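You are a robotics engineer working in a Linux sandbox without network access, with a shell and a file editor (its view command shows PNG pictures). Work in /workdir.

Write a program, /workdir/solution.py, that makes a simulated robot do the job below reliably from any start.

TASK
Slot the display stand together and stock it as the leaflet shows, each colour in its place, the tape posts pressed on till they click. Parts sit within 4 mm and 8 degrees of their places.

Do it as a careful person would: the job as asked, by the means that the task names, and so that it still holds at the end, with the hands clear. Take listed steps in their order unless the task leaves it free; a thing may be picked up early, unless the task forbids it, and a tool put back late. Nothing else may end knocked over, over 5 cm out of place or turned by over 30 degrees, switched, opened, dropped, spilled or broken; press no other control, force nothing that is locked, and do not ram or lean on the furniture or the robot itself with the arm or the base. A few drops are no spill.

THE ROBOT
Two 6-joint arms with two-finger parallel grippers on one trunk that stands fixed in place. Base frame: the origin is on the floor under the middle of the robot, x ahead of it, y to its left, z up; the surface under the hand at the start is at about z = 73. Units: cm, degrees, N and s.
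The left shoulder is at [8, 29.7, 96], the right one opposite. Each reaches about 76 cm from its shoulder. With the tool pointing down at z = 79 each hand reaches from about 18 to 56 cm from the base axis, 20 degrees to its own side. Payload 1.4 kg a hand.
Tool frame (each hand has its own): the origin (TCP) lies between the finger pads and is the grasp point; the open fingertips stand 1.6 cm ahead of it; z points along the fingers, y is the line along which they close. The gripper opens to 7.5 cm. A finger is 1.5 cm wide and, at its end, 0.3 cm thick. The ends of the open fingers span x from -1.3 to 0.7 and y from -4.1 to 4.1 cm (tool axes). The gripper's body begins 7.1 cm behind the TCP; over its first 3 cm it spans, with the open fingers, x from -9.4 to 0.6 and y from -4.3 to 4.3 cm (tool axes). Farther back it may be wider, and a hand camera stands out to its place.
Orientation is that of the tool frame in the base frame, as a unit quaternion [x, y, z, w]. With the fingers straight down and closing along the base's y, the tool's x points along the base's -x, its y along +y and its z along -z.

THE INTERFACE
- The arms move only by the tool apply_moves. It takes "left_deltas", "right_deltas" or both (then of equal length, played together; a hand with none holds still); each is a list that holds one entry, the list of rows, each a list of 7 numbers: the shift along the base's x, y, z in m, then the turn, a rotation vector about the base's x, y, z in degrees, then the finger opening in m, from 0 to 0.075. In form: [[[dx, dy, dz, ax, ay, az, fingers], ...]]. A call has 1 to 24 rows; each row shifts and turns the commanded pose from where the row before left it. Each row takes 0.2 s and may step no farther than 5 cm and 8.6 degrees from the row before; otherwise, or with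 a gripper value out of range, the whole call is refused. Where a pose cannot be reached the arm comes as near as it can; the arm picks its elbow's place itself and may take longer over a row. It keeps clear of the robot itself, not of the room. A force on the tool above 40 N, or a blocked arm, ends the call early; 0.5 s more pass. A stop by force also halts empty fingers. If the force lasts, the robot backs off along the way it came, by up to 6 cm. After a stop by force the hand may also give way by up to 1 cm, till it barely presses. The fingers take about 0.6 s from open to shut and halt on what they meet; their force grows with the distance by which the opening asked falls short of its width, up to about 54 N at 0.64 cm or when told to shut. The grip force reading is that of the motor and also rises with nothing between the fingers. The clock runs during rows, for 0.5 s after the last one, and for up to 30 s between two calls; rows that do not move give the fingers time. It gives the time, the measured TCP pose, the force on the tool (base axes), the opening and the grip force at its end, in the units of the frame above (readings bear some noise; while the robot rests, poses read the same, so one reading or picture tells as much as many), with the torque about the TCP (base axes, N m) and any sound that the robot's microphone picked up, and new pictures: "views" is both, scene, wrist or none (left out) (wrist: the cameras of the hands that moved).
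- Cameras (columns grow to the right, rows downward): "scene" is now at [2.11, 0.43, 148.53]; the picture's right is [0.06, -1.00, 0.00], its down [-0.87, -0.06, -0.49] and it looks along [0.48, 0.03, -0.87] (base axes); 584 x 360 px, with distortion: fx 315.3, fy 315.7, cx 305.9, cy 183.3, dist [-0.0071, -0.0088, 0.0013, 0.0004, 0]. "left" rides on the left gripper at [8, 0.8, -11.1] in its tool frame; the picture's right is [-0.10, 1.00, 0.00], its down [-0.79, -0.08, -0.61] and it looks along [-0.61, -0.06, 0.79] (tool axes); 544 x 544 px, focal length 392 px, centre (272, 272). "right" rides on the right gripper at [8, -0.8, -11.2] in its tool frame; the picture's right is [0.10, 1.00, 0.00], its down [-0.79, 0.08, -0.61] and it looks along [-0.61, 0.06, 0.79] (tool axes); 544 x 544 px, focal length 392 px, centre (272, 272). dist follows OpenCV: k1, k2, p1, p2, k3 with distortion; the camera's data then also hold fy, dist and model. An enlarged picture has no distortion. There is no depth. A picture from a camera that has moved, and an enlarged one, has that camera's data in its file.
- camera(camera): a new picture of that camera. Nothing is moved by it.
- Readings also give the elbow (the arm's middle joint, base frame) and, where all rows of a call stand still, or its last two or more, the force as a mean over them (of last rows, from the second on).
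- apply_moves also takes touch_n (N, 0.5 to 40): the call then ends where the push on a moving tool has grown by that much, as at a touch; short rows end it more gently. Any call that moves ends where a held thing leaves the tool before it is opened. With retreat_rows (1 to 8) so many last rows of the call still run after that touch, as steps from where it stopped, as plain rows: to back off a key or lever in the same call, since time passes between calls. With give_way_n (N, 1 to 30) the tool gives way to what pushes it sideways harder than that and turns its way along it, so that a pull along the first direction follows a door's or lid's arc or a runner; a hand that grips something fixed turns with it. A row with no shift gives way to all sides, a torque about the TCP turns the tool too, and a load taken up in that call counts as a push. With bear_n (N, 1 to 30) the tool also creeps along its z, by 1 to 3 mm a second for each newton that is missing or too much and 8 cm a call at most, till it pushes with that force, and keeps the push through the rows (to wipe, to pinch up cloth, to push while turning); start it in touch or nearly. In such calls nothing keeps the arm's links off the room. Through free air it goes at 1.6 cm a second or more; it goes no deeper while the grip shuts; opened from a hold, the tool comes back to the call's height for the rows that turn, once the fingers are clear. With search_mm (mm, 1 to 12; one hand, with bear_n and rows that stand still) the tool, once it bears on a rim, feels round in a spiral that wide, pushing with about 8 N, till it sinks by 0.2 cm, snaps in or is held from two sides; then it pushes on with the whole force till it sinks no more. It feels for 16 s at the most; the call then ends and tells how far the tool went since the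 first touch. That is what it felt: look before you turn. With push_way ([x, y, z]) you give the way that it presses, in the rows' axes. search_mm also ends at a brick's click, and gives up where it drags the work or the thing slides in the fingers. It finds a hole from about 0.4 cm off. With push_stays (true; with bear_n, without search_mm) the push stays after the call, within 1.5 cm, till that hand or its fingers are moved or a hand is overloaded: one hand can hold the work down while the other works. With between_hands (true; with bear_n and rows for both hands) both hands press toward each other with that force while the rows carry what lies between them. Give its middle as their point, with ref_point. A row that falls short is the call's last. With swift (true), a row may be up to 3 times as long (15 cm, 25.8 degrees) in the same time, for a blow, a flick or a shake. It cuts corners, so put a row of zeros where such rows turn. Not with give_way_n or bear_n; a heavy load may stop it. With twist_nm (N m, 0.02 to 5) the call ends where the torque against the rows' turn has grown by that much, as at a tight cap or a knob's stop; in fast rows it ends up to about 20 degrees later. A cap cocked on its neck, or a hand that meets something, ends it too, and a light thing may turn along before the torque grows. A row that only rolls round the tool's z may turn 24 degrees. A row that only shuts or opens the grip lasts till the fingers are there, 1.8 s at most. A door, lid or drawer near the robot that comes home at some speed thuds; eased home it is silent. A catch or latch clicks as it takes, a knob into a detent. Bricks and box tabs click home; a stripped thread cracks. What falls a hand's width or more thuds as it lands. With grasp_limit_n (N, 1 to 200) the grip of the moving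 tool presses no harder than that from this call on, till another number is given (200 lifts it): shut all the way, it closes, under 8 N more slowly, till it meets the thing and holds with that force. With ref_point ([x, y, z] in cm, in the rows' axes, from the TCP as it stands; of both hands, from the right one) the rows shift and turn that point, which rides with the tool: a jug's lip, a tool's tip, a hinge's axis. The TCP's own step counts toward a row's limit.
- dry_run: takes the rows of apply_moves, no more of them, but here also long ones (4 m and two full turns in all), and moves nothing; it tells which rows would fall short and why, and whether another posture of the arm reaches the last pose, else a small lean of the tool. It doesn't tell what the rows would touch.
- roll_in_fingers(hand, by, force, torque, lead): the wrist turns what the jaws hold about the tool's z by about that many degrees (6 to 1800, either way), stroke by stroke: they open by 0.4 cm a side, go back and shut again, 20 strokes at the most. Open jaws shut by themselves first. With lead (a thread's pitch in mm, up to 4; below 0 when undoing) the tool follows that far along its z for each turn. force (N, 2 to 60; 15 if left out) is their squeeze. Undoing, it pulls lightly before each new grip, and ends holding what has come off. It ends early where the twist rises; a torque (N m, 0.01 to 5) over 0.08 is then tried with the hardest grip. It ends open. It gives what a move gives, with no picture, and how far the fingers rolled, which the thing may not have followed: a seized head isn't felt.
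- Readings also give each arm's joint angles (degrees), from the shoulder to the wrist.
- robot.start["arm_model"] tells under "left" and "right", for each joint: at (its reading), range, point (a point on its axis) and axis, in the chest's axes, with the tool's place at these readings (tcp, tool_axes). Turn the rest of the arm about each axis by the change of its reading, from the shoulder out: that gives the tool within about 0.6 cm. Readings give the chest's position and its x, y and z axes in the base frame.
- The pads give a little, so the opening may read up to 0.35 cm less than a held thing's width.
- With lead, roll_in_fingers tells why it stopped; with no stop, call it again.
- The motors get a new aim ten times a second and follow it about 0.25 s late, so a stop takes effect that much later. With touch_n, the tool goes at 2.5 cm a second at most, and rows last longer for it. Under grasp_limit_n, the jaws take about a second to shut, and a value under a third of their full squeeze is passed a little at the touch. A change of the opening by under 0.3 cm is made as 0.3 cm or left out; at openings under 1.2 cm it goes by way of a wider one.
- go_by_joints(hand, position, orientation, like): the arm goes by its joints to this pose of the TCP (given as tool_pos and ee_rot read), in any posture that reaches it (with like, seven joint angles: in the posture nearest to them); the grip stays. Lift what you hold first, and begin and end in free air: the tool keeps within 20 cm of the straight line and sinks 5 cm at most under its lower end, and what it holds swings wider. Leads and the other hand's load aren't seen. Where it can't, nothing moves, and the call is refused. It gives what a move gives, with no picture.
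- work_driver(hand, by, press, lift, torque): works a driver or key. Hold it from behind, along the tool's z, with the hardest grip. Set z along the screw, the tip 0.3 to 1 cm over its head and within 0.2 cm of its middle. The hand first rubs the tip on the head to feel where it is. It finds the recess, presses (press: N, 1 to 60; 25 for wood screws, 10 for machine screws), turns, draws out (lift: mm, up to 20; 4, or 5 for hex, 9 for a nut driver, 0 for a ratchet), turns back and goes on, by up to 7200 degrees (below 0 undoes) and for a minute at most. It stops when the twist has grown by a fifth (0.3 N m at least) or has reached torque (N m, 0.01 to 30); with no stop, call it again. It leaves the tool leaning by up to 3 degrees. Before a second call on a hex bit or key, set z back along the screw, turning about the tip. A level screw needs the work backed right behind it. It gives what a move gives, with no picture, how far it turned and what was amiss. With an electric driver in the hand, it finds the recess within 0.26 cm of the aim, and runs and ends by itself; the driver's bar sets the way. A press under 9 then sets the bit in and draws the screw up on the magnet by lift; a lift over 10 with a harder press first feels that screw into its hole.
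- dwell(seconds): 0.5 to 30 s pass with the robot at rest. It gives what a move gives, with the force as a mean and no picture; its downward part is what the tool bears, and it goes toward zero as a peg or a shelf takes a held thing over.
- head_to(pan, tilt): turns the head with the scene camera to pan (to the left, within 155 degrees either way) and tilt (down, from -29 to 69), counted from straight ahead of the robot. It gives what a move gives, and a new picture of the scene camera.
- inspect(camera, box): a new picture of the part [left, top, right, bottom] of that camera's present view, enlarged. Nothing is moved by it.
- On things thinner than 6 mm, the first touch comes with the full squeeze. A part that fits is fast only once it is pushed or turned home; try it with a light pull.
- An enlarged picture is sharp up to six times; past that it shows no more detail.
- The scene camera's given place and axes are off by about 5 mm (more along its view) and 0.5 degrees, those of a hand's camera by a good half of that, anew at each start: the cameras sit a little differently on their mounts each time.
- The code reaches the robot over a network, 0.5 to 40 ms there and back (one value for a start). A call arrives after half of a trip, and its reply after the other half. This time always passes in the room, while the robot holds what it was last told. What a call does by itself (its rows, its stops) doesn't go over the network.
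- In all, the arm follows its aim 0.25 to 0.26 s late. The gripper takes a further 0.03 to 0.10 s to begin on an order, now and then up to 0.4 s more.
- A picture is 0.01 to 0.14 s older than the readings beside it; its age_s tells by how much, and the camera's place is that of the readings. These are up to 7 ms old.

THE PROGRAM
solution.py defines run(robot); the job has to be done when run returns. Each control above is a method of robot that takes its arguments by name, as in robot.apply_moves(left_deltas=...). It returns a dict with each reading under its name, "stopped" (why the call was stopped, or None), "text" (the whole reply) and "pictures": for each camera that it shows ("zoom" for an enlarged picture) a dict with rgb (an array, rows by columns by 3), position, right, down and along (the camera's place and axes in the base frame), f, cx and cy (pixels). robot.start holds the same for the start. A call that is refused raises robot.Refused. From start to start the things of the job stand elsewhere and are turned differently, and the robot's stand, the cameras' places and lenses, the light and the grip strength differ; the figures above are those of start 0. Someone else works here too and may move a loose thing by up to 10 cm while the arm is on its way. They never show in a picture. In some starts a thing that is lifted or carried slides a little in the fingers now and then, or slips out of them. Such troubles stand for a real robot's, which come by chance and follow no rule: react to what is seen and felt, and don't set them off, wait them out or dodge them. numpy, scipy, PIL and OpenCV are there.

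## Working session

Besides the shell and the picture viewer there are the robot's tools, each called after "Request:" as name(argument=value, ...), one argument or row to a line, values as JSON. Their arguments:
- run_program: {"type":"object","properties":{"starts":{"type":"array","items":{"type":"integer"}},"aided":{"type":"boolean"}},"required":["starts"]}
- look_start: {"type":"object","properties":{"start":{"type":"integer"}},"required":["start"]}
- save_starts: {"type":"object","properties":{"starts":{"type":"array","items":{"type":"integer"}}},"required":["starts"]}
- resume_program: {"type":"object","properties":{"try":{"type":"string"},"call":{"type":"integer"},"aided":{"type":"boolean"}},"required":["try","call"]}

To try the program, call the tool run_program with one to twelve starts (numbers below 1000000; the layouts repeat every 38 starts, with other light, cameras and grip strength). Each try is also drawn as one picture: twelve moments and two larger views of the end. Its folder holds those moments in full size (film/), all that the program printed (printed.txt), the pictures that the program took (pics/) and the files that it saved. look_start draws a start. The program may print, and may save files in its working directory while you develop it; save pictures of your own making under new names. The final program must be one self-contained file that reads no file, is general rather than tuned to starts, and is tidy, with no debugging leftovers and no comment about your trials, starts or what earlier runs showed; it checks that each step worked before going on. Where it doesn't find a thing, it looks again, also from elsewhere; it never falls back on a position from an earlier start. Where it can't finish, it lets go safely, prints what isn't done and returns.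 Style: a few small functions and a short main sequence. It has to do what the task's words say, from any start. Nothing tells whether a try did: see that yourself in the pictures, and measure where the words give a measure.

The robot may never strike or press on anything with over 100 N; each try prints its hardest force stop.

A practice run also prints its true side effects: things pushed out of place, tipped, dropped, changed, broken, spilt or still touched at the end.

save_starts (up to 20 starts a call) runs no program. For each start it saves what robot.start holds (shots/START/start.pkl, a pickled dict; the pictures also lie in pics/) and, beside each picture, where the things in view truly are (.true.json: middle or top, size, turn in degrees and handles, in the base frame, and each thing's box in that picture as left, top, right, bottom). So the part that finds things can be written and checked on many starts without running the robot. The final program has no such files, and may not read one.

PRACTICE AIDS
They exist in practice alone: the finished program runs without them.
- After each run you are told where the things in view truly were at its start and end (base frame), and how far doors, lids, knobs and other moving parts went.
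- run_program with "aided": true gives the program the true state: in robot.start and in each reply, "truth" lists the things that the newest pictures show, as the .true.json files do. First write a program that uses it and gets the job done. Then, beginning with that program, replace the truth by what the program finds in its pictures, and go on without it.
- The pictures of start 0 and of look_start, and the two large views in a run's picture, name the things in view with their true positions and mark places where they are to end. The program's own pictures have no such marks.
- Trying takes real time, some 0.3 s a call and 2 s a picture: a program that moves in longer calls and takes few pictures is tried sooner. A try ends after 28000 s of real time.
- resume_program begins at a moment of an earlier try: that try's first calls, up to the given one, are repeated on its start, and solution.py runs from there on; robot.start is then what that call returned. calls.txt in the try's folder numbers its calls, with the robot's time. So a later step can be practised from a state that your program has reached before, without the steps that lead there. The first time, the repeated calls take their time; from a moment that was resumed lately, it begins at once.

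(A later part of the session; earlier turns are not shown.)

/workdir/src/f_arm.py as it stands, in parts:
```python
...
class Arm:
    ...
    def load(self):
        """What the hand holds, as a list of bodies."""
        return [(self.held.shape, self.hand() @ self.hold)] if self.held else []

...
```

Request:
run_program(
  starts=[248,249,250,251,252,253,254,255,256,257,258,259],
)

```text
start 248: the program ran to its end; ended at 1901 s after 1113 calls; force stops 0; side effects: none; picture: runs/061_start248/film.png
truly, at the start (base frame, cm): stand base middle [61.5, -0.5, 73.9], turned -90.0 degrees; stepped side middle [63.9, 28.5, 83.5], turned -78.0 degrees; stepped side middle [64.9, 23.6, 83.5], turned -78.0 degrees; header sign middle [65.5, 18.6, 76.4], turned 12.0 degrees; stand shelf middle [60.6, -26.6, 73.5], turned 1.0 degrees; stand shelf middle [61.2, -34.0, 73.5], turned 0.0 degrees; stand shelf middle [60.1, -17.5, 74.0], turned 3.0 degrees; washi tape roll middle [41.4, -24.7, 73.7], turned -155.0 degrees; flower stamp middle [47.1, 4.3, 74.2], turned 52.0 degrees; washi tape roll middle [42.7, -37.7, 73.7], turned -171.0 degrees; flower stamp middle [45.3, 28.0, 74.2], turned 2.0 degrees; washi tape roll middle [41.5, -12.7, 73.7], turned -53.0 degrees; flower stamp middle [41.6, 15.5, 74.2], turned -107.0 degrees; glitter jar middle [39.3, 9.1, 74.9], turned 84.0 degrees; glitter jar middle [40.8, 30.6, 74.9], turned -90.0 degrees; glitter jar middle [42.1, 3.5, 74.9], turned -89.0 degrees
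truly, at the end (base frame, cm): stand base middle [46.4, -2.0, 73.9], turned -86.0 degrees; stepped side middle [46.2, 7.5, 83.5], turned -86.0 degrees; stepped side middle [47.7, -11.4, 83.5], turned -86.0 degrees; header sign middle [54.8, -1.3, 92.5], turned -86.0 degrees; stand shelf middle [40.4, -2.4, 78.0], turned 94.0 degrees; stand shelf middle [45.7, -2.0, 81.5], turned 94.0 degrees; stand shelf middle [50.9, -1.7, 85.5], turned 94.0 degrees; washi tape roll middle [50.5, 3.9, 86.2], turned -60.0 degrees; flower stamp middle [40.0, 3.2, 79.1], turned 4.0 degrees; washi tape roll middle [50.9, -1.7, 86.2], turned -62.0 degrees; flower stamp middle [40.4, -2.4, 79.1], turned 4.0 degrees; washi tape roll middle [51.4, -7.3, 86.2], turned 26.0 degrees; flower stamp middle [40.8, -8.0, 79.1], turned 3.0 degrees; glitter jar middle [45.2, 4.6, 83.3], turned 29.0 degrees; glitter jar middle [45.6, 0.2, 83.3], turned -11.0 degrees; glitter jar middle [45.9, -4.3, 83.3], turned -24.0 degrees
The stand is assembled and stocked.

start 249: the program ran to its end; ended at 2130 s after 1227 calls; force stops 0; side effects: none; picture: runs/061_start249/film.png
truly, at the start (base frame, cm): stand base middle [44.0, 3.2, 73.9], turned -89.0 degrees; stepped side middle [44.1, 35.9, 83.5], turned -87.0 degrees; stepped side middle [44.4, 30.9, 83.5], turned -87.0 degrees; header sign middle [44.1, 25.9, 76.4], turned 3.0 degrees; stand shelf middle [43.5, -20.5, 73.5], turned -1.0 degrees; stand shelf middle [46.2, -29.0, 73.5], turned 0.0 degrees; stand shelf middle [46.2, -13.0, 74.0], turned 0.0 degrees; washi tape roll middle [30.6, -32.9, 73.7], turned 178.0 degrees; flower stamp middle [25.6, 21.2, 74.2], turned -51.0 degrees; washi tape roll middle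 [25.2, -21.2, 73.7], turned -166.0 degrees; flower stamp middle [31.0, 36.8, 74.2], turned -75.0 degrees; washi tape roll middle [26.6, 4.4, 73.7], turned 125.0 degrees; flower stamp middle [24.5, 31.2, 74.2], turned -172.0 degrees; glitter jar middle [59.2, 12.3, 74.9], turned 173.0 degrees; glitter jar middle [36.6, 19.4, 74.9], turned 166.0 degrees; glitter jar middle [23.2, 39.0, 74.9], turned 132.0 degrees
truly, at the end (base frame, cm): stand base middle [40.7, 3.9, 73.9], turned -84.0 degrees; stepped side middle [40.3, 13.4, 83.5], turned -84.0 degrees; stepped side middle [42.2, -5.5, 83.5], turned -84.0 degrees; header sign middle [49.1, 4.8, 92.5], turned -84.0 degrees; stand shelf middle [34.7, 3.3, 78.0], turned 96.0 degrees; stand shelf middle [40.0, 3.9, 81.5], turned 96.0 degrees; stand shelf middle [45.3, 4.4, 85.5], turned 96.0 degrees; washi tape roll middle [44.7, 9.9, 86.2], turned -41.0 degrees; flower stamp middle [34.2, 8.9, 79.1], turned -174.0 degrees; washi tape roll middle [45.2, 4.3, 86.2], turned -115.0 degrees; flower stamp middle [34.7, 3.4, 79.1], turned 6.0 degrees; washi tape roll middle [45.8, -1.2, 86.2], turned 162.0 degrees; flower stamp middle [35.3, -2.2, 79.1], turned -83.0 degrees; glitter jar middle [39.3, 10.5, 83.3], turned -121.0 degrees; glitter jar middle [39.9, 6.0, 83.3], turned 142.0 degrees; glitter jar middle [40.2, 1.7, 83.3], turned 2.0 degrees
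The stand is assembled and stocked.

start 250: the program ran to its end; ended at 1926 s after 1150 calls; force stops 0; side effects: none; picture: runs/061_start250/film.png
truly, at the start (base frame, cm): stand base middle [46.5, 4.5, 73.9], turned -90.0 degrees; stepped side middle [55.7, 32.4, 83.5], turned -96.0 degrees; stepped side middle [55.2, 27.4, 83.5], turned -96.0 degrees; header sign middle [54.2, 22.5, 76.4], turned -6.0 degrees; stand shelf middle [46.2, -21.0, 73.5], turned 0.0 degrees; stand shelf middle [46.0, -28.7, 73.5], turned -4.0 degrees; stand shelf middle [44.9, -13.0, 74.0], turned 2.0 degrees; washi tape roll middle [29.4, -18.5, 73.7], turned 8.0 degrees; flower stamp middle [28.7, 5.8, 74.2], turned -146.0 degrees; washi tape roll middle [25.7, -33.5, 73.7], turned -145.0 degrees; flower stamp middle [25.9, 32.2, 74.2], turned 21.0 degrees; washi tape roll middle [23.4, -8.3, 73.7], turned 138.0 degrees; flower stamp middle [27.9, 24.8, 74.2], turned 130.0 degrees; glitter jar middle [32.3, 18.3, 74.9], turned -28.0 degrees; glitter jar middle [35.2, 23.4, 74.9], turned 103.0 degrees; glitter jar middle [30.5, -1.7, 74.9], turned -176.0 degrees
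truly, at the end (base frame, cm): stand base middle [43.2, 5.0, 73.9], turned -86.0 degrees; stepped side middle [43.1, 14.5, 83.5], turned -86.0 degrees; stepped side middle [44.5, -4.4, 83.5], turned -86.0 degrees; header sign middle [51.6, 5.7, 92.5], turned -86.0 degrees; stand shelf middle [37.3, 4.6, 78.0], turned 95.0 degrees; stand shelf middle [42.5, 4.9, 81.5], turned 94.0 degrees; stand shelf middle [47.8, 5.4, 85.5], turned -85.0 degrees; washi tape roll middle [47.3, 11.1, 86.2], turned 75.0 degrees; flower stamp middle [36.8, 10.2, 79.1], turned -85.0 degrees; washi tape roll middle [47.8, 5.4, 86.2], turned -70.0 degrees; flower stamp middle [37.3, 4.6, 79.1], turned 96.0 degrees; washi tape roll middle [48.3, -0.2, 86.2], turned -158.0 degrees; flower stamp middle [37.8, -1.0, 79.1], turned -175.0 degrees; glitter jar middle [42.0, 11.6, 83.3], turned -98.0 degrees; glitter jar middle [42.4, 7.1, 83.3], turned 78.0 degrees; glitter jar middle [42.7, 2.7, 83.3], turned -51.0 degrees
The stand is assembled and stocked.

start 251: the program ran to its end; ended at 1874 s after 1100 calls; force stops 0; side effects: none; picture: runs/061_start251/film.png
truly, at the start (base frame, cm): stand base middle [56.5, -5.5, 73.9], turned -90.0 degrees; stepped side middle [61.9, 25.6, 83.5], turned -94.0 degrees; stepped side middle [61.6, 20.6, 83.5], turned -94.0 degrees; header sign middle [60.7, 15.6, 76.4], turned -4.0 degrees; stand shelf middle [54.2, -31.1, 73.5], turned -4.0 degrees; stand shelf middle [56.2, -39.0, 73.5], turned 0.0 degrees; stand shelf middle [56.2, -23.0, 74.0], turned 0.0 degrees; washi tape roll middle [34.2, -33.5, 73.7], turned -127.0 degrees; flower stamp middle [45.5, 16.4, 74.2], turned 16.0 degrees; washi tape roll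 middle [40.1, -41.1, 73.7], turned 57.0 degrees; flower stamp middle [35.8, 25.4, 74.2], turned 53.0 degrees; washi tape roll middle [34.4, -17.2, 73.7], turned -101.0 degrees; flower stamp middle [36.4, 11.1, 74.2], turned -110.0 degrees; glitter jar middle [38.1, 0.7, 74.9], turned 82.0 degrees; glitter jar middle [36.1, 19.5, 74.9], turned -100.0 degrees; glitter jar middle [37.7, -6.5, 74.9], turned -59.0 degrees
truly, at the end (base frame, cm): stand base middle [42.4, -6.6, 73.9], turned -91.0 degrees; stepped side middle [43.2, 2.9, 83.5], turned -91.0 degrees; stepped side middle [42.8, -16.1, 83.5], turned -91.0 degrees; header sign middle [50.9, -6.8, 92.5], turned -91.0 degrees; stand shelf middle [36.4, -6.6, 78.0], turned 89.0 degrees; stand shelf middle [41.8, -6.6, 81.5], turned 89.0 degrees; stand shelf middle [47.0, -6.7, 85.5], turned 89.0 degrees; washi tape roll middle [47.1, -1.2, 86.2], turned -24.0 degrees; flower stamp middle [36.6, -1.0, 79.1], turned -1.0 degrees; washi tape roll middle [47.1, -6.8, 86.2], turned 11.0 degrees; flower stamp middle [36.4, -6.6, 79.1], turned 0.0 degrees; washi tape roll middle [46.9, -12.4, 86.2], turned 122.0 degrees; flower stamp middle [36.4, -12.2, 79.1], turned 180.0 degrees; glitter jar middle [41.9, 0.0, 83.3], turned 109.0 degrees; glitter jar middle [41.8, -4.5, 83.3], turned -131.0 degrees; glitter jar middle [41.8, -8.8, 83.3], turned 47.0 degrees
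The stand is assembled and stocked.

start 252: the program ran to its end; ended at 1871 s after 1120 calls; force stops 0; side effects: none; picture: runs/061_start252/film.png
truly, at the start (base frame, cm): stand base middle [55.2, -5.4, 73.9], turned -89.0 degrees; stepped side middle [63.8, 24.0, 83.5], turned -98.0 degrees; stepped side middle [63.1, 19.1, 83.5], turned -98.0 degrees; header sign middle [61.9, 14.2, 76.4], turned -8.0 degrees; stand shelf middle [56.2, -31.0, 73.5], turned 0.0 degrees; stand shelf middle [56.2, -39.0, 73.5], turned 0.0 degrees; stand shelf middle [56.2, -23.0, 74.0], turned 0.0 degrees; washi tape roll middle [35.1, -23.9, 73.7], turned 36.0 degrees; flower stamp middle [34.7, 4.5, 74.2], turned -89.0 degrees; washi tape roll middle [39.8, -39.8, 73.7], turned 130.0 degrees; flower stamp middle [44.6, 24.5, 74.2], turned 100.0 degrees; washi tape roll middle [32.7, -12.0, 73.7], turned -128.0 degrees; flower stamp middle [40.8, 19.1, 74.2], turned 76.0 degrees; glitter jar middle [37.9, -0.9, 74.9], turned -110.0 degrees; glitter jar middle [35.3, 17.4, 74.9], turned 131.0 degrees; glitter jar middle [47.4, 17.6, 74.9], turned -88.0 degrees
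truly, at the end (base frame, cm): stand base middle [42.9, -6.4, 73.9], turned -91.0 degrees; stepped side middle [43.7, 3.1, 83.5], turned -91.0 degrees; stepped side middle [43.2, -15.9, 83.5], turned -92.0 degrees; header sign middle [51.4, -6.6, 92.5], turned -91.0 degrees; stand shelf middle [36.9, -6.2, 78.0], turned 89.0 degrees; stand shelf middle [42.2, -6.4, 81.5], turned 89.0 degrees; stand shelf middle [47.5, -6.5, 85.5], turned 89.0 degrees; washi tape roll middle [47.7, -1.0, 86.2], turned -24.0 degrees; flower stamp middle [37.0, -0.6, 79.1], turned -2.0 degrees; washi tape roll middle [47.5, -6.6, 86.2], turned -110.0 degrees; flower stamp middle [36.9, -6.2, 79.1], turned 180.0 degrees; washi tape roll middle [47.3, -12.2, 86.2], turned -9.0 degrees; flower stamp middle [36.7, -11.8, 79.1], turned 88.0 degrees; glitter jar middle [42.4, 0.2, 83.3], turned -143.0 degrees; glitter jar middle [42.3, -4.2, 83.3], turned 100.0 degrees; glitter jar middle [42.2, -8.6, 83.3], turned -59.0 degrees
The stand is assembled and stocked.

start 253: the program ran to its end; ended at 2119 s after 1276 calls; force stops 0; side effects: none; picture: runs/061_start253/film.png
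truly, at the start (base frame, cm): stand base middle [61.5, -6.7, 73.9], turned -89.0 degrees; stepped side middle [64.9, 19.2, 83.5], turned -79.0 degrees; header sign middle [65.4, 14.2, 76.4], turned 11.0 degrees; stand shelf middle [57.6, -31.3, 73.5], turned -1.0 degrees; stand shelf middle [61.2, -39.0, 73.5], turned 0.0 degrees; stand shelf middle [61.2, -23.0, 74.0], turned 0.0 degrees; washi tape roll middle [41.4, -24.8, 73.7], turned -160.0 degrees; flower stamp middle [40.7, -10.2, 74.2], turned -39.0 degrees; washi tape roll middle [47.7, -45.2, 73.7], turned -1.0 degrees; flower stamp middle [50.6, 15.6, 74.2], turned 11.0 degrees; washi tape roll middle [40.1, -16.6, 73.7], turned -11.0 degrees; flower stamp middle [40.1, 12.2, 74.2], turned -109.0 degrees; glitter jar middle [43.2, 3.0, 74.9], turned -18.0 degrees; glitter jar middle [47.1, -4.5, 74.9], turned -7.0 degrees; glitter jar middle [41.8, 22.9, 74.9], turned -107.0 degrees; glitter jar middle [38.5, 3.9, 74.9], turned -89.0 degrees
truly, at the end (base frame, cm): stand base middle [46.2, -4.3, 73.9], turned -80.0 degrees; stepped side middle [45.1, 5.2, 83.5], turned -80.0 degrees; stepped side middle [48.5, -13.5, 83.5], turned -80.0 degrees; header sign middle [54.6, -2.8, 92.5], turned -80.0 degrees; stand shelf middle [40.3, -5.3, 78.0], turned 100.0 degrees; stand shelf middle [45.5, -4.4, 81.5], turned 100.0 degrees; stand shelf middle [50.7, -3.5, 85.5], turned 100.0 degrees; washi tape roll middle [49.8, 2.0, 86.2], turned 131.0 degrees; flower stamp middle [39.3, 0.1, 79.1], turned -80.0 degrees; washi tape roll middle [50.7, -3.5, 86.2], turned 100.0 degrees; flower stamp middle [40.3, -5.3, 79.1], turned 102.0 degrees; washi tape roll middle [51.7, -9.0, 86.2], turned -117.0 degrees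; flower stamp middle [41.3, -10.9, 79.1], turned -170.0 degrees; glitter jar middle [44.3, 2.1, 83.3], turned -38.0 degrees; glitter jar middle [45.1, -2.2, 83.3], turned -177.0 degrees; glitter jar middle [46.0, -6.6, 83.3], turned -110.0 degrees
The stand is assembled and stocked.

start 254: the program ran to its end; ended at 1816 s after 1049 calls; force stops 0; side effects: none; picture: runs/061_start254/film.png
truly, at the start (base frame, cm): stand base middle [56.5, -5.5, 73.9], turned -90.0 degrees; stepped side middle [62.4, 25.4, 83.5], turned -95.0 degrees; stepped side middle [61.9, 20.5, 83.5], turned -95.0 degrees; header sign middle [60.9, 15.5, 76.4], turned -5.0 degrees; stand shelf middle [56.2, -31.0, 73.5], turned 0.0 degrees; stand shelf middle [56.2, -39.0, 73.5], turned 0.0 degrees; stand shelf middle [56.2, -23.0, 74.0], turned 0.0 degrees; washi tape roll middle [39.4, -23.4, 73.7], turned -12.0 degrees; flower stamp middle [42.0, -1.7, 74.2], turned -136.0 degrees; washi tape roll middle [40.6, -35.0, 73.7], turned -170.0 degrees; flower stamp middle [36.2, 25.0, 74.2], turned -41.0 degrees; washi tape roll middle [40.5, -12.5, 73.7], turned -122.0 degrees; flower stamp middle [37.1, 9.8, 74.2], turned 137.0 degrees; glitter jar middle [34.7, 16.6, 74.9], turned 47.0 degrees; glitter jar middle [45.9, 19.2, 74.9], turned -112.0 degrees; glitter jar middle [35.1, -4.8, 74.9], turned 87.0 degrees
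truly, at the end (base frame, cm): stand base middle [41.8, -6.4, 73.9], turned -89.0 degrees; stepped side middle [42.4, 3.1, 83.5], turned -89.0 degrees; stepped side middle [42.5, -15.9, 83.5], turned -89.0 degrees; header sign middle [50.4, -6.3, 92.5], turned -90.0 degrees; stand shelf middle [35.8, -6.4, 78.0], turned 90.0 degrees; stand shelf middle [41.1, -6.4, 81.5], turned 90.0 degrees; stand shelf middle [46.5, -6.4, 85.5], turned 90.0 degrees; washi tape roll middle [46.4, -0.8, 86.2], turned -56.0 degrees; flower stamp middle [35.8, -0.8, 79.1], turned 0.0 degrees; washi tape roll middle [46.4, -6.4, 86.2], turned -66.0 degrees; flower stamp middle [35.8, -6.4, 79.1], turned -89.0 degrees; washi tape roll middle [46.6, -12.0, 86.2], turned 148.0 degrees; flower stamp middle [35.9, -12.0, 79.1], turned 180.0 degrees; glitter jar middle [41.1, 0.2, 83.3], turned 137.0 degrees; glitter jar middle [41.2, -4.2, 83.3], turned -95.0 degrees; glitter jar middle [41.2, -8.6, 83.3], turned 12.0 degrees
The stand is assembled and stocked.

start 255: the program ran to its end; ended at 1856 s after 1127 calls; force stops 0; side effects: none; picture: runs/061_start255/film.png
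truly, at the start (base frame, cm): stand base middle [44.6, 8.8, 73.9], turned -89.0 degrees; stepped side middle [53.0, 37.8, 83.5], turned -110.0 degrees; stepped side middle [51.3, 33.1, 83.5], turned -110.0 degrees; header sign middle [49.1, 28.6, 76.4], turned -20.0 degrees; stand shelf middle [46.2, -16.0, 73.5], turned 0.0 degrees; stand shelf middle [45.8, -24.8, 73.5], turned 6.0 degrees; stand shelf middle [46.2, -8.0, 74.0], turned 0.0 degrees; washi tape roll middle [30.4, -16.8, 73.7], turned 179.0 degrees; flower stamp middle [28.2, 12.3, 74.2], turned -168.0 degrees; washi tape roll middle [23.2, -15.1, 73.7], turned -49.0 degrees; flower stamp middle [28.5, 27.4, 74.2], turned -51.0 degrees; washi tape roll middle [29.0, -6.9, 73.7], turned 5.0 degrees; flower stamp middle [30.4, 34.0, 74.2], turned -6.0 degrees; glitter jar middle [26.7, 0.2, 74.9], turned -175.0 degrees; glitter jar middle [24.9, 5.6, 74.9], turned -114.0 degrees; glitter jar middle [34.1, 24.5, 74.9], turned 49.0 degrees
truly, at the end (base frame, cm): stand base middle [40.6, 8.5, 73.9], turned -86.0 degrees; stepped side middle [40.5, 18.0, 83.5], turned -86.0 degrees; stepped side middle [41.9, -0.9, 83.5], turned -86.0 degrees; header sign middle [49.1, 9.2, 92.5], turned -86.0 degrees; stand shelf middle [34.6, 8.1, 78.0], turned 94.0 degrees; stand shelf middle [39.9, 8.4, 81.5], turned 94.0 degrees; stand shelf middle [45.2, 8.8, 85.5], turned -86.0 degrees; washi tape roll middle [44.7, 14.4, 86.2], turned -102.0 degrees; flower stamp middle [34.3, 13.7, 79.1], turned -85.0 degrees; washi tape roll middle [45.1, 8.9, 86.2], turned 17.0 degrees; flower stamp middle [34.7, 8.1, 79.1], turned 5.0 degrees; washi tape roll middle [45.6, 3.2, 86.2], turned 110.0 degrees; flower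 stamp middle [35.1, 2.5, 79.1], turned -85.0 degrees; glitter jar middle [39.4, 15.0, 83.3], turned -52.0 degrees; glitter jar middle [39.8, 10.6, 83.3], turned 160.0 degrees; glitter jar middle [40.0, 6.2, 83.3], turned 175.0 degrees
The stand is assembled and stocked.

start 256: the program ran to its end; ended at 1817 s after 1070 calls; force stops 0; side effects: none; picture: runs/061_start256/film.png
truly, at the start (base frame, cm): stand base middle [61.5, -0.5, 73.9], turned -90.0 degrees; stepped side middle [67.2, 27.8, 83.5], turned -89.0 degrees; stepped side middle [67.3, 22.8, 83.5], turned -89.0 degrees; header sign middle [66.9, 17.8, 76.4], turned 1.0 degrees; stand shelf middle [57.9, -29.1, 73.5], turned -1.0 degrees; stand shelf middle [60.9, -36.4, 73.5], turned 3.0 degrees; stand shelf middle [60.4, -17.7, 74.0], turned 3.0 degrees; washi tape roll middle [40.3, -23.6, 73.7], turned 79.0 degrees; flower stamp middle [44.2, 8.0, 74.2], turned -49.0 degrees; washi tape roll middle [41.7, -31.9, 73.7], turned 104.0 degrees; flower stamp middle [42.4, 24.6, 74.2], turned 149.0 degrees; washi tape roll middle [38.1, -3.2, 73.7], turned 72.0 degrees; glitter jar middle [38.0, 9.2, 74.9], turned 82.0 degrees; glitter jar middle [44.6, 19.1, 74.9], turned 92.0 degrees; glitter jar middle [39.6, 15.3, 74.9], turned -51.0 degrees; glitter jar middle [48.1, 24.5, 74.9], turned -162.0 degrees
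truly, at the end (base frame, cm): stand base middle [46.2, -1.7, 73.9], turned -84.0 degrees; stepped side middle [45.8, 7.8, 83.5], turned -84.0 degrees; stepped side middle [47.6, -11.1, 83.5], turned -84.0 degrees; header sign middle [54.6, -0.9, 92.5], turned -84.0 degrees; stand shelf middle [40.1, -2.3, 78.0], turned 96.0 degrees; stand shelf middle [45.4, -1.8, 81.5], turned 96.0 degrees; stand shelf middle [50.7, -1.3, 85.5], turned 96.0 degrees; washi tape roll middle [50.2, 4.2, 86.2], turned 129.0 degrees; flower stamp middle [39.6, 3.3, 79.1], turned 5.0 degrees; washi tape roll middle [50.6, -1.4, 86.2], turned -162.0 degrees; flower stamp middle [40.1, -2.3, 79.1], turned 97.0 degrees; washi tape roll middle [51.2, -6.9, 86.2], turned -132.0 degrees; flower stamp middle [40.7, -7.8, 79.1], turned 95.0 degrees; glitter jar middle [44.7, 4.8, 83.3], turned 117.0 degrees; glitter jar middle [45.2, 0.4, 83.3], turned -172.0 degrees; glitter jar middle [45.7, -4.0, 83.3], turned -61.0 degrees
The stand is assembled and stocked.

start 257: the program ran to its end; ended at 2038 s after 1222 calls; force stops 0; side effects: none; picture: runs/061_start257/film.png
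truly, at the start (base frame, cm): stand base middle [66.5, 4.5, 73.9], turned -90.0 degrees; stepped side middle [72.6, 33.5, 83.5], turned -84.0 degrees; stepped side middle [73.1, 28.5, 83.5], turned -84.0 degrees; header sign middle [73.0, 23.5, 76.4], turned 6.0 degrees; stand shelf middle [65.2, -21.2, 73.5], turned 3.0 degrees; stand shelf middle [66.2, -29.0, 73.5], turned 0.0 degrees; stand shelf middle [66.2, -13.0, 74.0], turned 0.0 degrees; washi tape roll middle [43.1, -23.3, 73.7], turned -155.0 degrees; flower stamp middle [48.7, 13.8, 74.2], turned 16.0 degrees; washi tape roll middle [43.3, -31.6, 73.7], turned 135.0 degrees; flower stamp middle [58.0, 29.8, 74.2], turned -157.0 degrees; washi tape roll middle [41.8, 11.3, 73.7], turned -40.0 degrees; flower stamp middle [46.2, 33.8, 74.2], turned -54.0 degrees; glitter jar middle [49.0, 21.0, 74.9], turned 132.0 degrees; glitter jar middle [49.7, 27.4, 74.9], turned 164.0 degrees; glitter jar middle [45.3, -10.6, 74.9], turned 144.0 degrees
truly, at the end (base frame, cm): stand base middle [48.1, 4.7, 73.9], turned -84.0 degrees; stepped side middle [47.7, 14.2, 83.5], turned -84.0 degrees; stepped side middle [49.6, -4.7, 83.5], turned -84.0 degrees; header sign middle [56.5, 5.5, 92.5], turned -84.0 degrees; stand shelf middle [42.1, 4.1, 78.0], turned 96.0 degrees; stand shelf middle [47.4, 4.6, 81.5], turned 96.0 degrees; stand shelf middle [52.7, 5.1, 85.5], turned 96.0 degrees; washi tape roll middle [52.1, 10.6, 86.2], turned -90.0 degrees; flower stamp middle [41.6, 9.7, 79.1], turned 5.0 degrees; washi tape roll middle [52.7, 5.1, 86.2], turned -115.0 degrees; flower stamp middle [42.1, 4.1, 79.1], turned -173.0 degrees; washi tape roll middle [53.2, -0.5, 86.2], turned -21.0 degrees; flower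 stamp middle [42.6, -1.4, 79.1], turned 5.0 degrees; glitter jar middle [46.7, 11.1, 83.3], turned 32.0 degrees; glitter jar middle [47.1, 6.8, 83.3], turned -100.0 degrees; glitter jar middle [47.6, 2.4, 83.3], turned -136.0 degrees
The stand is assembled and stocked.

start 258: the program ran to its end; ended at 1851 s after 1102 calls; force stops 0; side effects: none; picture: runs/061_start258/film.png
truly, at the start (base frame, cm): stand base middle [51.5, -10.5, 73.9], turned -90.0 degrees; stepped side middle [54.4, 17.6, 83.5], turned -75.0 degrees; stepped side middle [55.7, 12.8, 83.5], turned -75.0 degrees; header sign middle [56.5, 7.8, 76.4], turned 15.0 degrees; stand shelf middle [51.2, -36.0, 73.5], turned 0.0 degrees; stand shelf middle [51.1, -42.9, 73.5], turned 2.0 degrees; stand shelf middle [50.4, -27.8, 74.0], turned -4.0 degrees; washi tape roll middle [30.8, -38.5, 73.7], turned -11.0 degrees; flower stamp middle [37.6, -6.7, 74.2], turned -173.0 degrees; washi tape roll middle [35.3, -47.6, 73.7], turned -168.0 degrees; flower stamp middle [30.8, -5.8, 74.2], turned -168.0 degrees; washi tape roll middle [33.0, -28.8, 73.7], turned -25.0 degrees; flower stamp middle [39.8, 6.9, 74.2], turned 109.0 degrees; glitter jar middle [28.8, 5.3, 74.9], turned -98.0 degrees; glitter jar middle [33.6, 18.5, 74.9], turned 92.0 degrees; glitter jar middle [30.2, -11.6, 74.9], turned 79.0 degrees
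truly, at the end (base frame, cm): stand base middle [41.3, -10.9, 73.9], turned -92.0 degrees; stepped side middle [42.1, -1.4, 83.5], turned -92.0 degrees; stepped side middle [41.6, -20.4, 83.5], turned -92.0 degrees; header sign middle [49.8, -11.1, 92.5], turned -92.0 degrees; stand shelf middle [35.3, -10.8, 78.0], turned 88.0 degrees; stand shelf middle [40.6, -10.9, 81.5], turned 88.0 degrees; stand shelf middle [45.9, -11.0, 85.5], turned 88.0 degrees; washi tape roll middle [46.0, -5.5, 86.2], turned 108.0 degrees; flower stamp middle [35.5, -5.2, 79.1], turned -1.0 degrees; washi tape roll middle [45.9, -11.1, 86.2], turned -64.0 degrees; flower stamp middle [35.3, -10.7, 79.1], turned 87.0 degrees; washi tape roll middle [45.7, -16.6, 86.2], turned 140.0 degrees; flower stamp middle [35.2, -16.3, 79.1], turned 178.0 degrees; glitter jar middle [40.8, -4.3, 83.3], turned 171.0 degrees; glitter jar middle [40.7, -8.7, 83.3], turned 45.0 degrees; glitter jar middle [40.6, -13.1, 83.3], turned 137.0 degrees
The stand is assembled and stocked.

start 259: the program ran to its end; ended at 1725 s after 1068 calls; force stops 0; side effects: none; picture: runs/061_start259/film.png
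truly, at the start (base frame, cm): stand base middle [56.5, -0.5, 73.9], turned -90.0 degrees; stepped side middle [64.9, 28.4, 83.5], turned -88.0 degrees; stepped side middle [65.2, 23.4, 83.5], turned -88.0 degrees; header sign middle [64.8, 18.4, 76.4], turned 2.0 degrees; stand shelf middle [56.2, -26.0, 73.5], turned 0.0 degrees; stand shelf middle [56.2, -34.0, 73.5], turned 0.0 degrees; stand shelf middle [56.2, -18.0, 74.0], turned 0.0 degrees; washi tape roll middle [35.6, -26.3, 73.7], turned -93.0 degrees; flower stamp middle [34.4, 20.1, 74.2], turned 56.0 degrees; washi tape roll middle [35.2, -39.3, 73.7], turned 8.0 degrees; flower stamp middle [49.5, 18.3, 74.2], turned 114.0 degrees; washi tape roll middle [38.3, -10.6, 73.7], turned 9.0 degrees; flower stamp middle [42.3, 24.2, 74.2], turned 151.0 degrees; glitter jar middle [42.4, 15.7, 74.9], turned -133.0 degrees; glitter jar middle [37.3, 34.0, 74.9], turned 96.0 degrees; glitter jar middle [34.3, 4.4, 74.9], turned 37.0 degrees
truly, at the end (base frame, cm): stand base middle [42.3, -0.6, 73.9], turned -91.0 degrees; stepped side middle [43.0, 8.9, 83.5], turned -91.0 degrees; stepped side middle [42.9, -10.1, 83.5], turned -91.0 degrees; header sign middle [50.8, -0.6, 92.5], turned -91.0 degrees; stand shelf middle [36.4, -0.5, 78.0], turned 89.0 degrees; stand shelf middle [41.7, -0.5, 81.5], turned 89.0 degrees; stand shelf middle [47.0, -0.6, 85.5], turned 89.0 degrees; washi tape roll middle [47.0, 4.9, 86.2], turned 26.0 degrees; flower stamp middle [36.4, 5.2, 79.1], turned -1.0 degrees; washi tape roll middle [46.9, -0.6, 86.2], turned 110.0 degrees; flower stamp middle [36.4, -0.5, 79.1], turned 89.0 degrees; washi tape roll middle [46.9, -6.3, 86.2], turned 115.0 degrees; flower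 stamp middle [36.3, -6.1, 79.1], turned 88.0 degrees; glitter jar middle [41.8, 6.1, 83.3], turned -59.0 degrees; glitter jar middle [41.8, 1.7, 83.3], turned -174.0 degrees; glitter jar middle [41.7, -2.7, 83.3], turned -69.0 degrees
The stand is assembled and stocked.
```

```bash
cd /workdir && ls runs/061_start248 runs/061_start248/film && head -5 runs/061_start248/calls.txt && for s in $(seq 248 259); do echo "== $s: $(grep -ciE 'stopped|left the tool|blocked' runs/061_start$s/calls.txt) stops; snaps: $(grep -ciE 'snap|click' runs/061_start$s/calls.txt); thuds: $(grep -ciE 'thud' runs/061_start$s/calls.txt)"; grep -iE 'stopped|left the tool|blocked|thud' runs/061_start$s/calls.txt | cut -c1-220; done; cat mont.py
```

```text
runs/061_start248:
calls.txt
film
film.png
pics
printed.txt
solution.py

runs/061_start248/film:
00_0s.png
01_65s.png
02_112s.png
03_181s.png
04_287s.png
05_448s.png
06_684s.png
07_848s.png
08_1047s.png
09_1287s.png
10_1591s.png
11_1901s.png
1 2.1 s go_by_joints
2 4.0 s go_by_joints
3 5.0 s head_to
4 5.0 s inspect
5 5.0 s inspect
== 248: 0 stops; snaps: 0; thuds: 0
== 249: 0 stops; snaps: 0; thuds: 0
== 250: 0 stops; snaps: 0; thuds: 0
== 251: 0 stops; snaps: 0; thuds: 0
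== 252: 0 stops; snaps: 0; thuds: 0
== 253: 0 stops; snaps: 0; thuds: 0
== 254: 0 stops; snaps: 0; thuds: 0
== 255: 0 stops; snaps: 0; thuds: 0
== 256: 0 stops; snaps: 0; thuds: 0
== 257: 0 stops; snaps: 0; thuds: 0
== 258: 0 stops; snaps: 0; thuds: 0
== 259: 0 stops; snaps: 0; thuds: 0
import sys
from PIL import Image
def mont(files,out,cols=2,scale=1):
    ims=[Image.open(f).convert('RGB') if isinstance(f,str) else Image.fromarray(f) for f in files]
    ims=[i.resize((int(i.width*scale),int(i.height*scale)),Image.LANCZOS) for i in ims]
    w=max(i.width for i in ims);h=max(i.height for i in ims)
    M=Image.new('RGB',(w*cols,h*((len(ims)+cols-1)//cols)))
    for k,i in enumerate(ims): M.paste(i,(k%cols*w,k//cols*h))
    M.save(out)
if __name__=='__main__':
    mont(sys.argv[4:],sys.argv[1],int(sys.argv[2]),float(sys.argv[3]))
```

View /workdir/runs/061_start249/film.png

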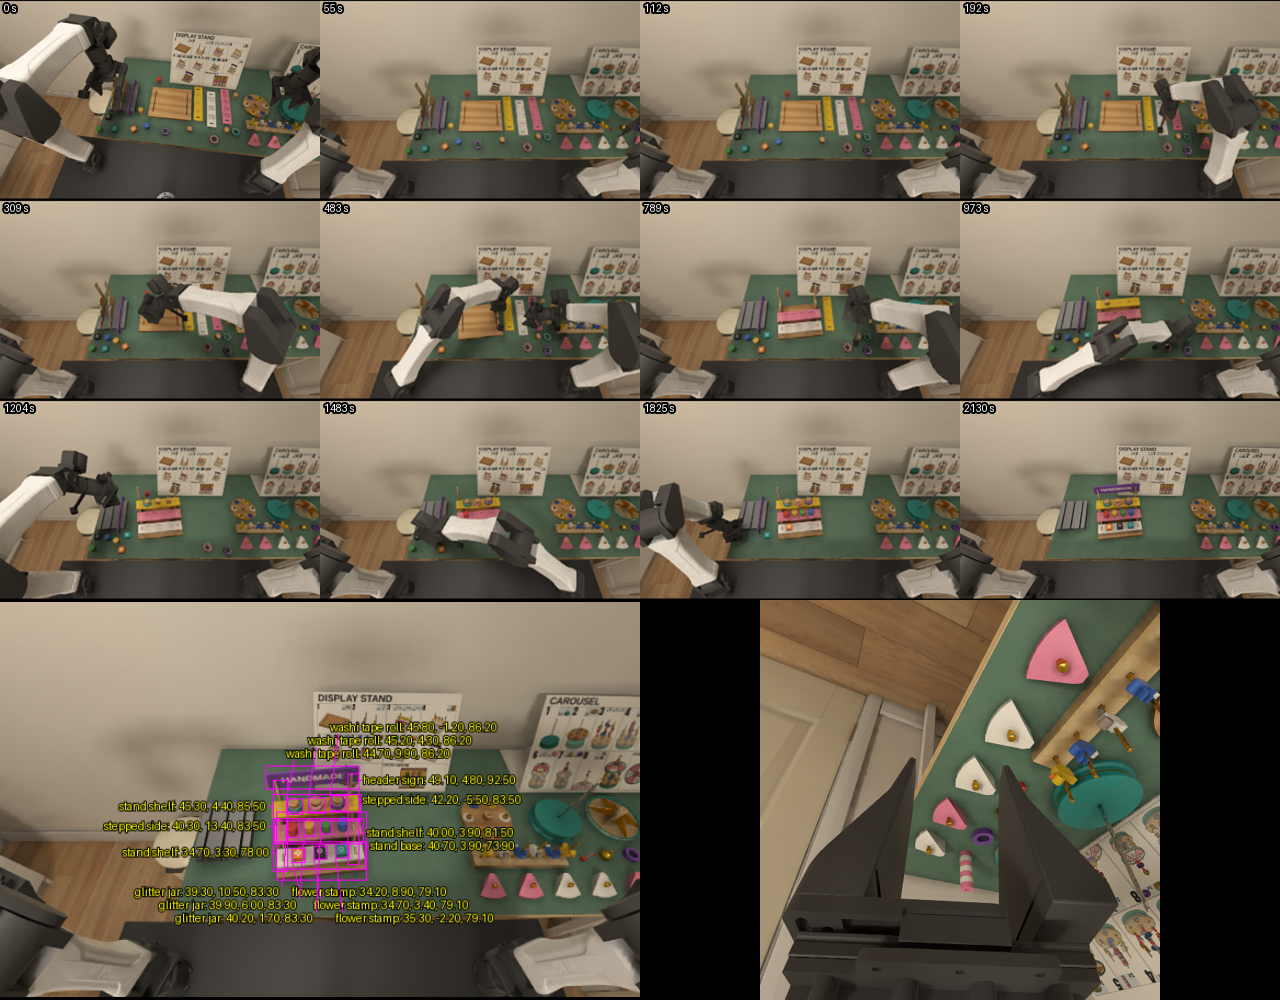

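```bash
cd /workdir; ls runs/061_start249/pics | wc -l; ls runs/061_start249/pics | tail -12; tail -12 runs/061_start249/calls.txt; cat runs/061_start249/pics/$(ls runs/061_start249/pics | grep json | tail -1)
python3 - <<'E'
import itertools
for s in range(248,260):
    L=[l.split() for l in open(f'/workdir/runs/061_start{s}/calls.txt')]
    names=[l[3] for l in L]
    i=0;out=[]
    for k,g in itertools.groupby(names):
        n=len(list(g))
        if k=='inspect' and n>=8: out.append((i+1,n))
        i+=n
    print(s,len(names),'bursts',out, 'jumps',names.count('go_by_joints'))
E
```

```text
734
980_zoom.json
980_zoom.png
983_left.json
983_left.png
993_zoom.json
993_zoom.png
994_zoom.json
994_zoom.png
998_zoom.json
998_zoom.png
999_zoom.json
999_zoom.png
1216 2108.0 s camera
1217 2108.0 s camera
1218 2108.1 s inspect
1219 2110.2 s apply_moves
1220 2115.6 s apply_moves
1221 2117.5 s apply_moves
1222 2118.9 s apply_moves
1223 2120.2 s apply_moves
1224 2122.9 s apply_moves
1225 2128.3 s apply_moves
1226 2130.1 s apply_moves
1227 2130.1 s inspect
{"position": [28.34, 0.78, 93.29], "right": [0.0126, 0.9995, 0.0289], "down": [0.5042, -0.0313, 0.8631], "along": [0.8635, 0.0037, -0.5043], "f": 615.3, "cx": 255.5, "cy": 426.4, "age_s": 0.026}248 1113 bursts [(4, 9)] jumps 49
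249 1227 bursts [] jumps 51
250 1150 bursts [(608, 8)] jumps 49
251 1100 bursts [] jumps 46
252 1120 bursts [(4, 9)] jumps 47
253 1276 bursts [(4, 9), (463, 13), (541, 13)] jumps 52
254 1049 bursts [] jumps 46
255 1127 bursts [(4, 9), (139, 8), (929, 16)] jumps 44
256 1070 bursts [] jumps 48
257 1222 bursts [] jumps 52
258 1102 bursts [(4, 9), (276, 8)] jumps 49
259 1068 bursts [(4, 9)] jumps 45
```

```bash
cd /workdir && python3 - <<'E'
import glob,re,os,json
import numpy as np
from PIL import Image,ImageDraw
ends={248:(46.4,-2.0),249:(40.7,3.9),250:(43.2,5.0),251:(42.4,-6.6),252:(42.9,-6.4),253:(46.2,-4.3),254:(41.8,-6.4),255:(40.6,8.5),256:(46.2,-1.7),257:(48.1,4.7),258:(41.3,-10.9),259:(42.3,-0.6)}
ims=[]
for s,(x,y) in ends.items():
    fs=sorted(glob.glob(f'runs/061_start{s}/pics/*_zoom.png'),key=lambda f:int(os.path.basename(f).split('_')[0]))
    best=None
    for f in fs[-4:]:
        j=json.load(open(f[:-3]+'json'))
        if j['position'][2]<130: continue
        d=np.array([x,y,84])-j['position']
        u=j['cx']+j['f']*d@j['right']/(d@j['along']);v=j['cy']+j['f']*d@j['down']/(d@j['along'])
        im=Image.open(f)
        m=min(u,im.width-u,v,im.height-v)
        if best is None or m>=best[0]-5: best=(m,f,u,v,j['f'])
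    m,f,u,v,F=best;r=F*0.22
    im=Image.open(f).convert('RGB').crop((u-r,v-r,u+r,v+r)).resize((400,400),Image.LANCZOS)
    ImageDraw.Draw(im).text((4,4),f'{s} {os.path.basename(f)}',fill='yellow');ims.append(im);print(s,f,fs[-1])
M=Image.new('RGB',(1600,1200))
for k,i in enumerate(ims): M.paste(i,(k%4*400,k//4*400))
M.save('ends_061.png')
E
```

```text
248 runs/061_start248/pics/1179_zoom.png runs/061_start248/pics/1179_zoom.png
249 runs/061_start249/pics/1294_zoom.png runs/061_start249/pics/1294_zoom.png
250 runs/061_start250/pics/1215_zoom.png runs/061_start250/pics/1215_zoom.png
251 runs/061_start251/pics/1164_zoom.png runs/061_start251/pics/1164_zoom.png
252 runs/061_start252/pics/1184_zoom.png runs/061_start252/pics/1184_zoom.png
253 runs/061_start253/pics/1341_zoom.png runs/061_start253/pics/1342_zoom.png
254 runs/061_start254/pics/1113_zoom.png runs/061_start254/pics/1113_zoom.png
255 runs/061_start255/pics/1191_zoom.png runs/061_start255/pics/1191_zoom.png
256 runs/061_start256/pics/1133_zoom.png runs/061_start256/pics/1133_zoom.png
257 runs/061_start257/pics/1288_zoom.png runs/061_start257/pics/1288_zoom.png
258 runs/061_start258/pics/1166_zoom.png runs/061_start258/pics/1166_zoom.png
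259 runs/061_start259/pics/1131_zoom.png runs/061_start259/pics/1131_zoom.png
```

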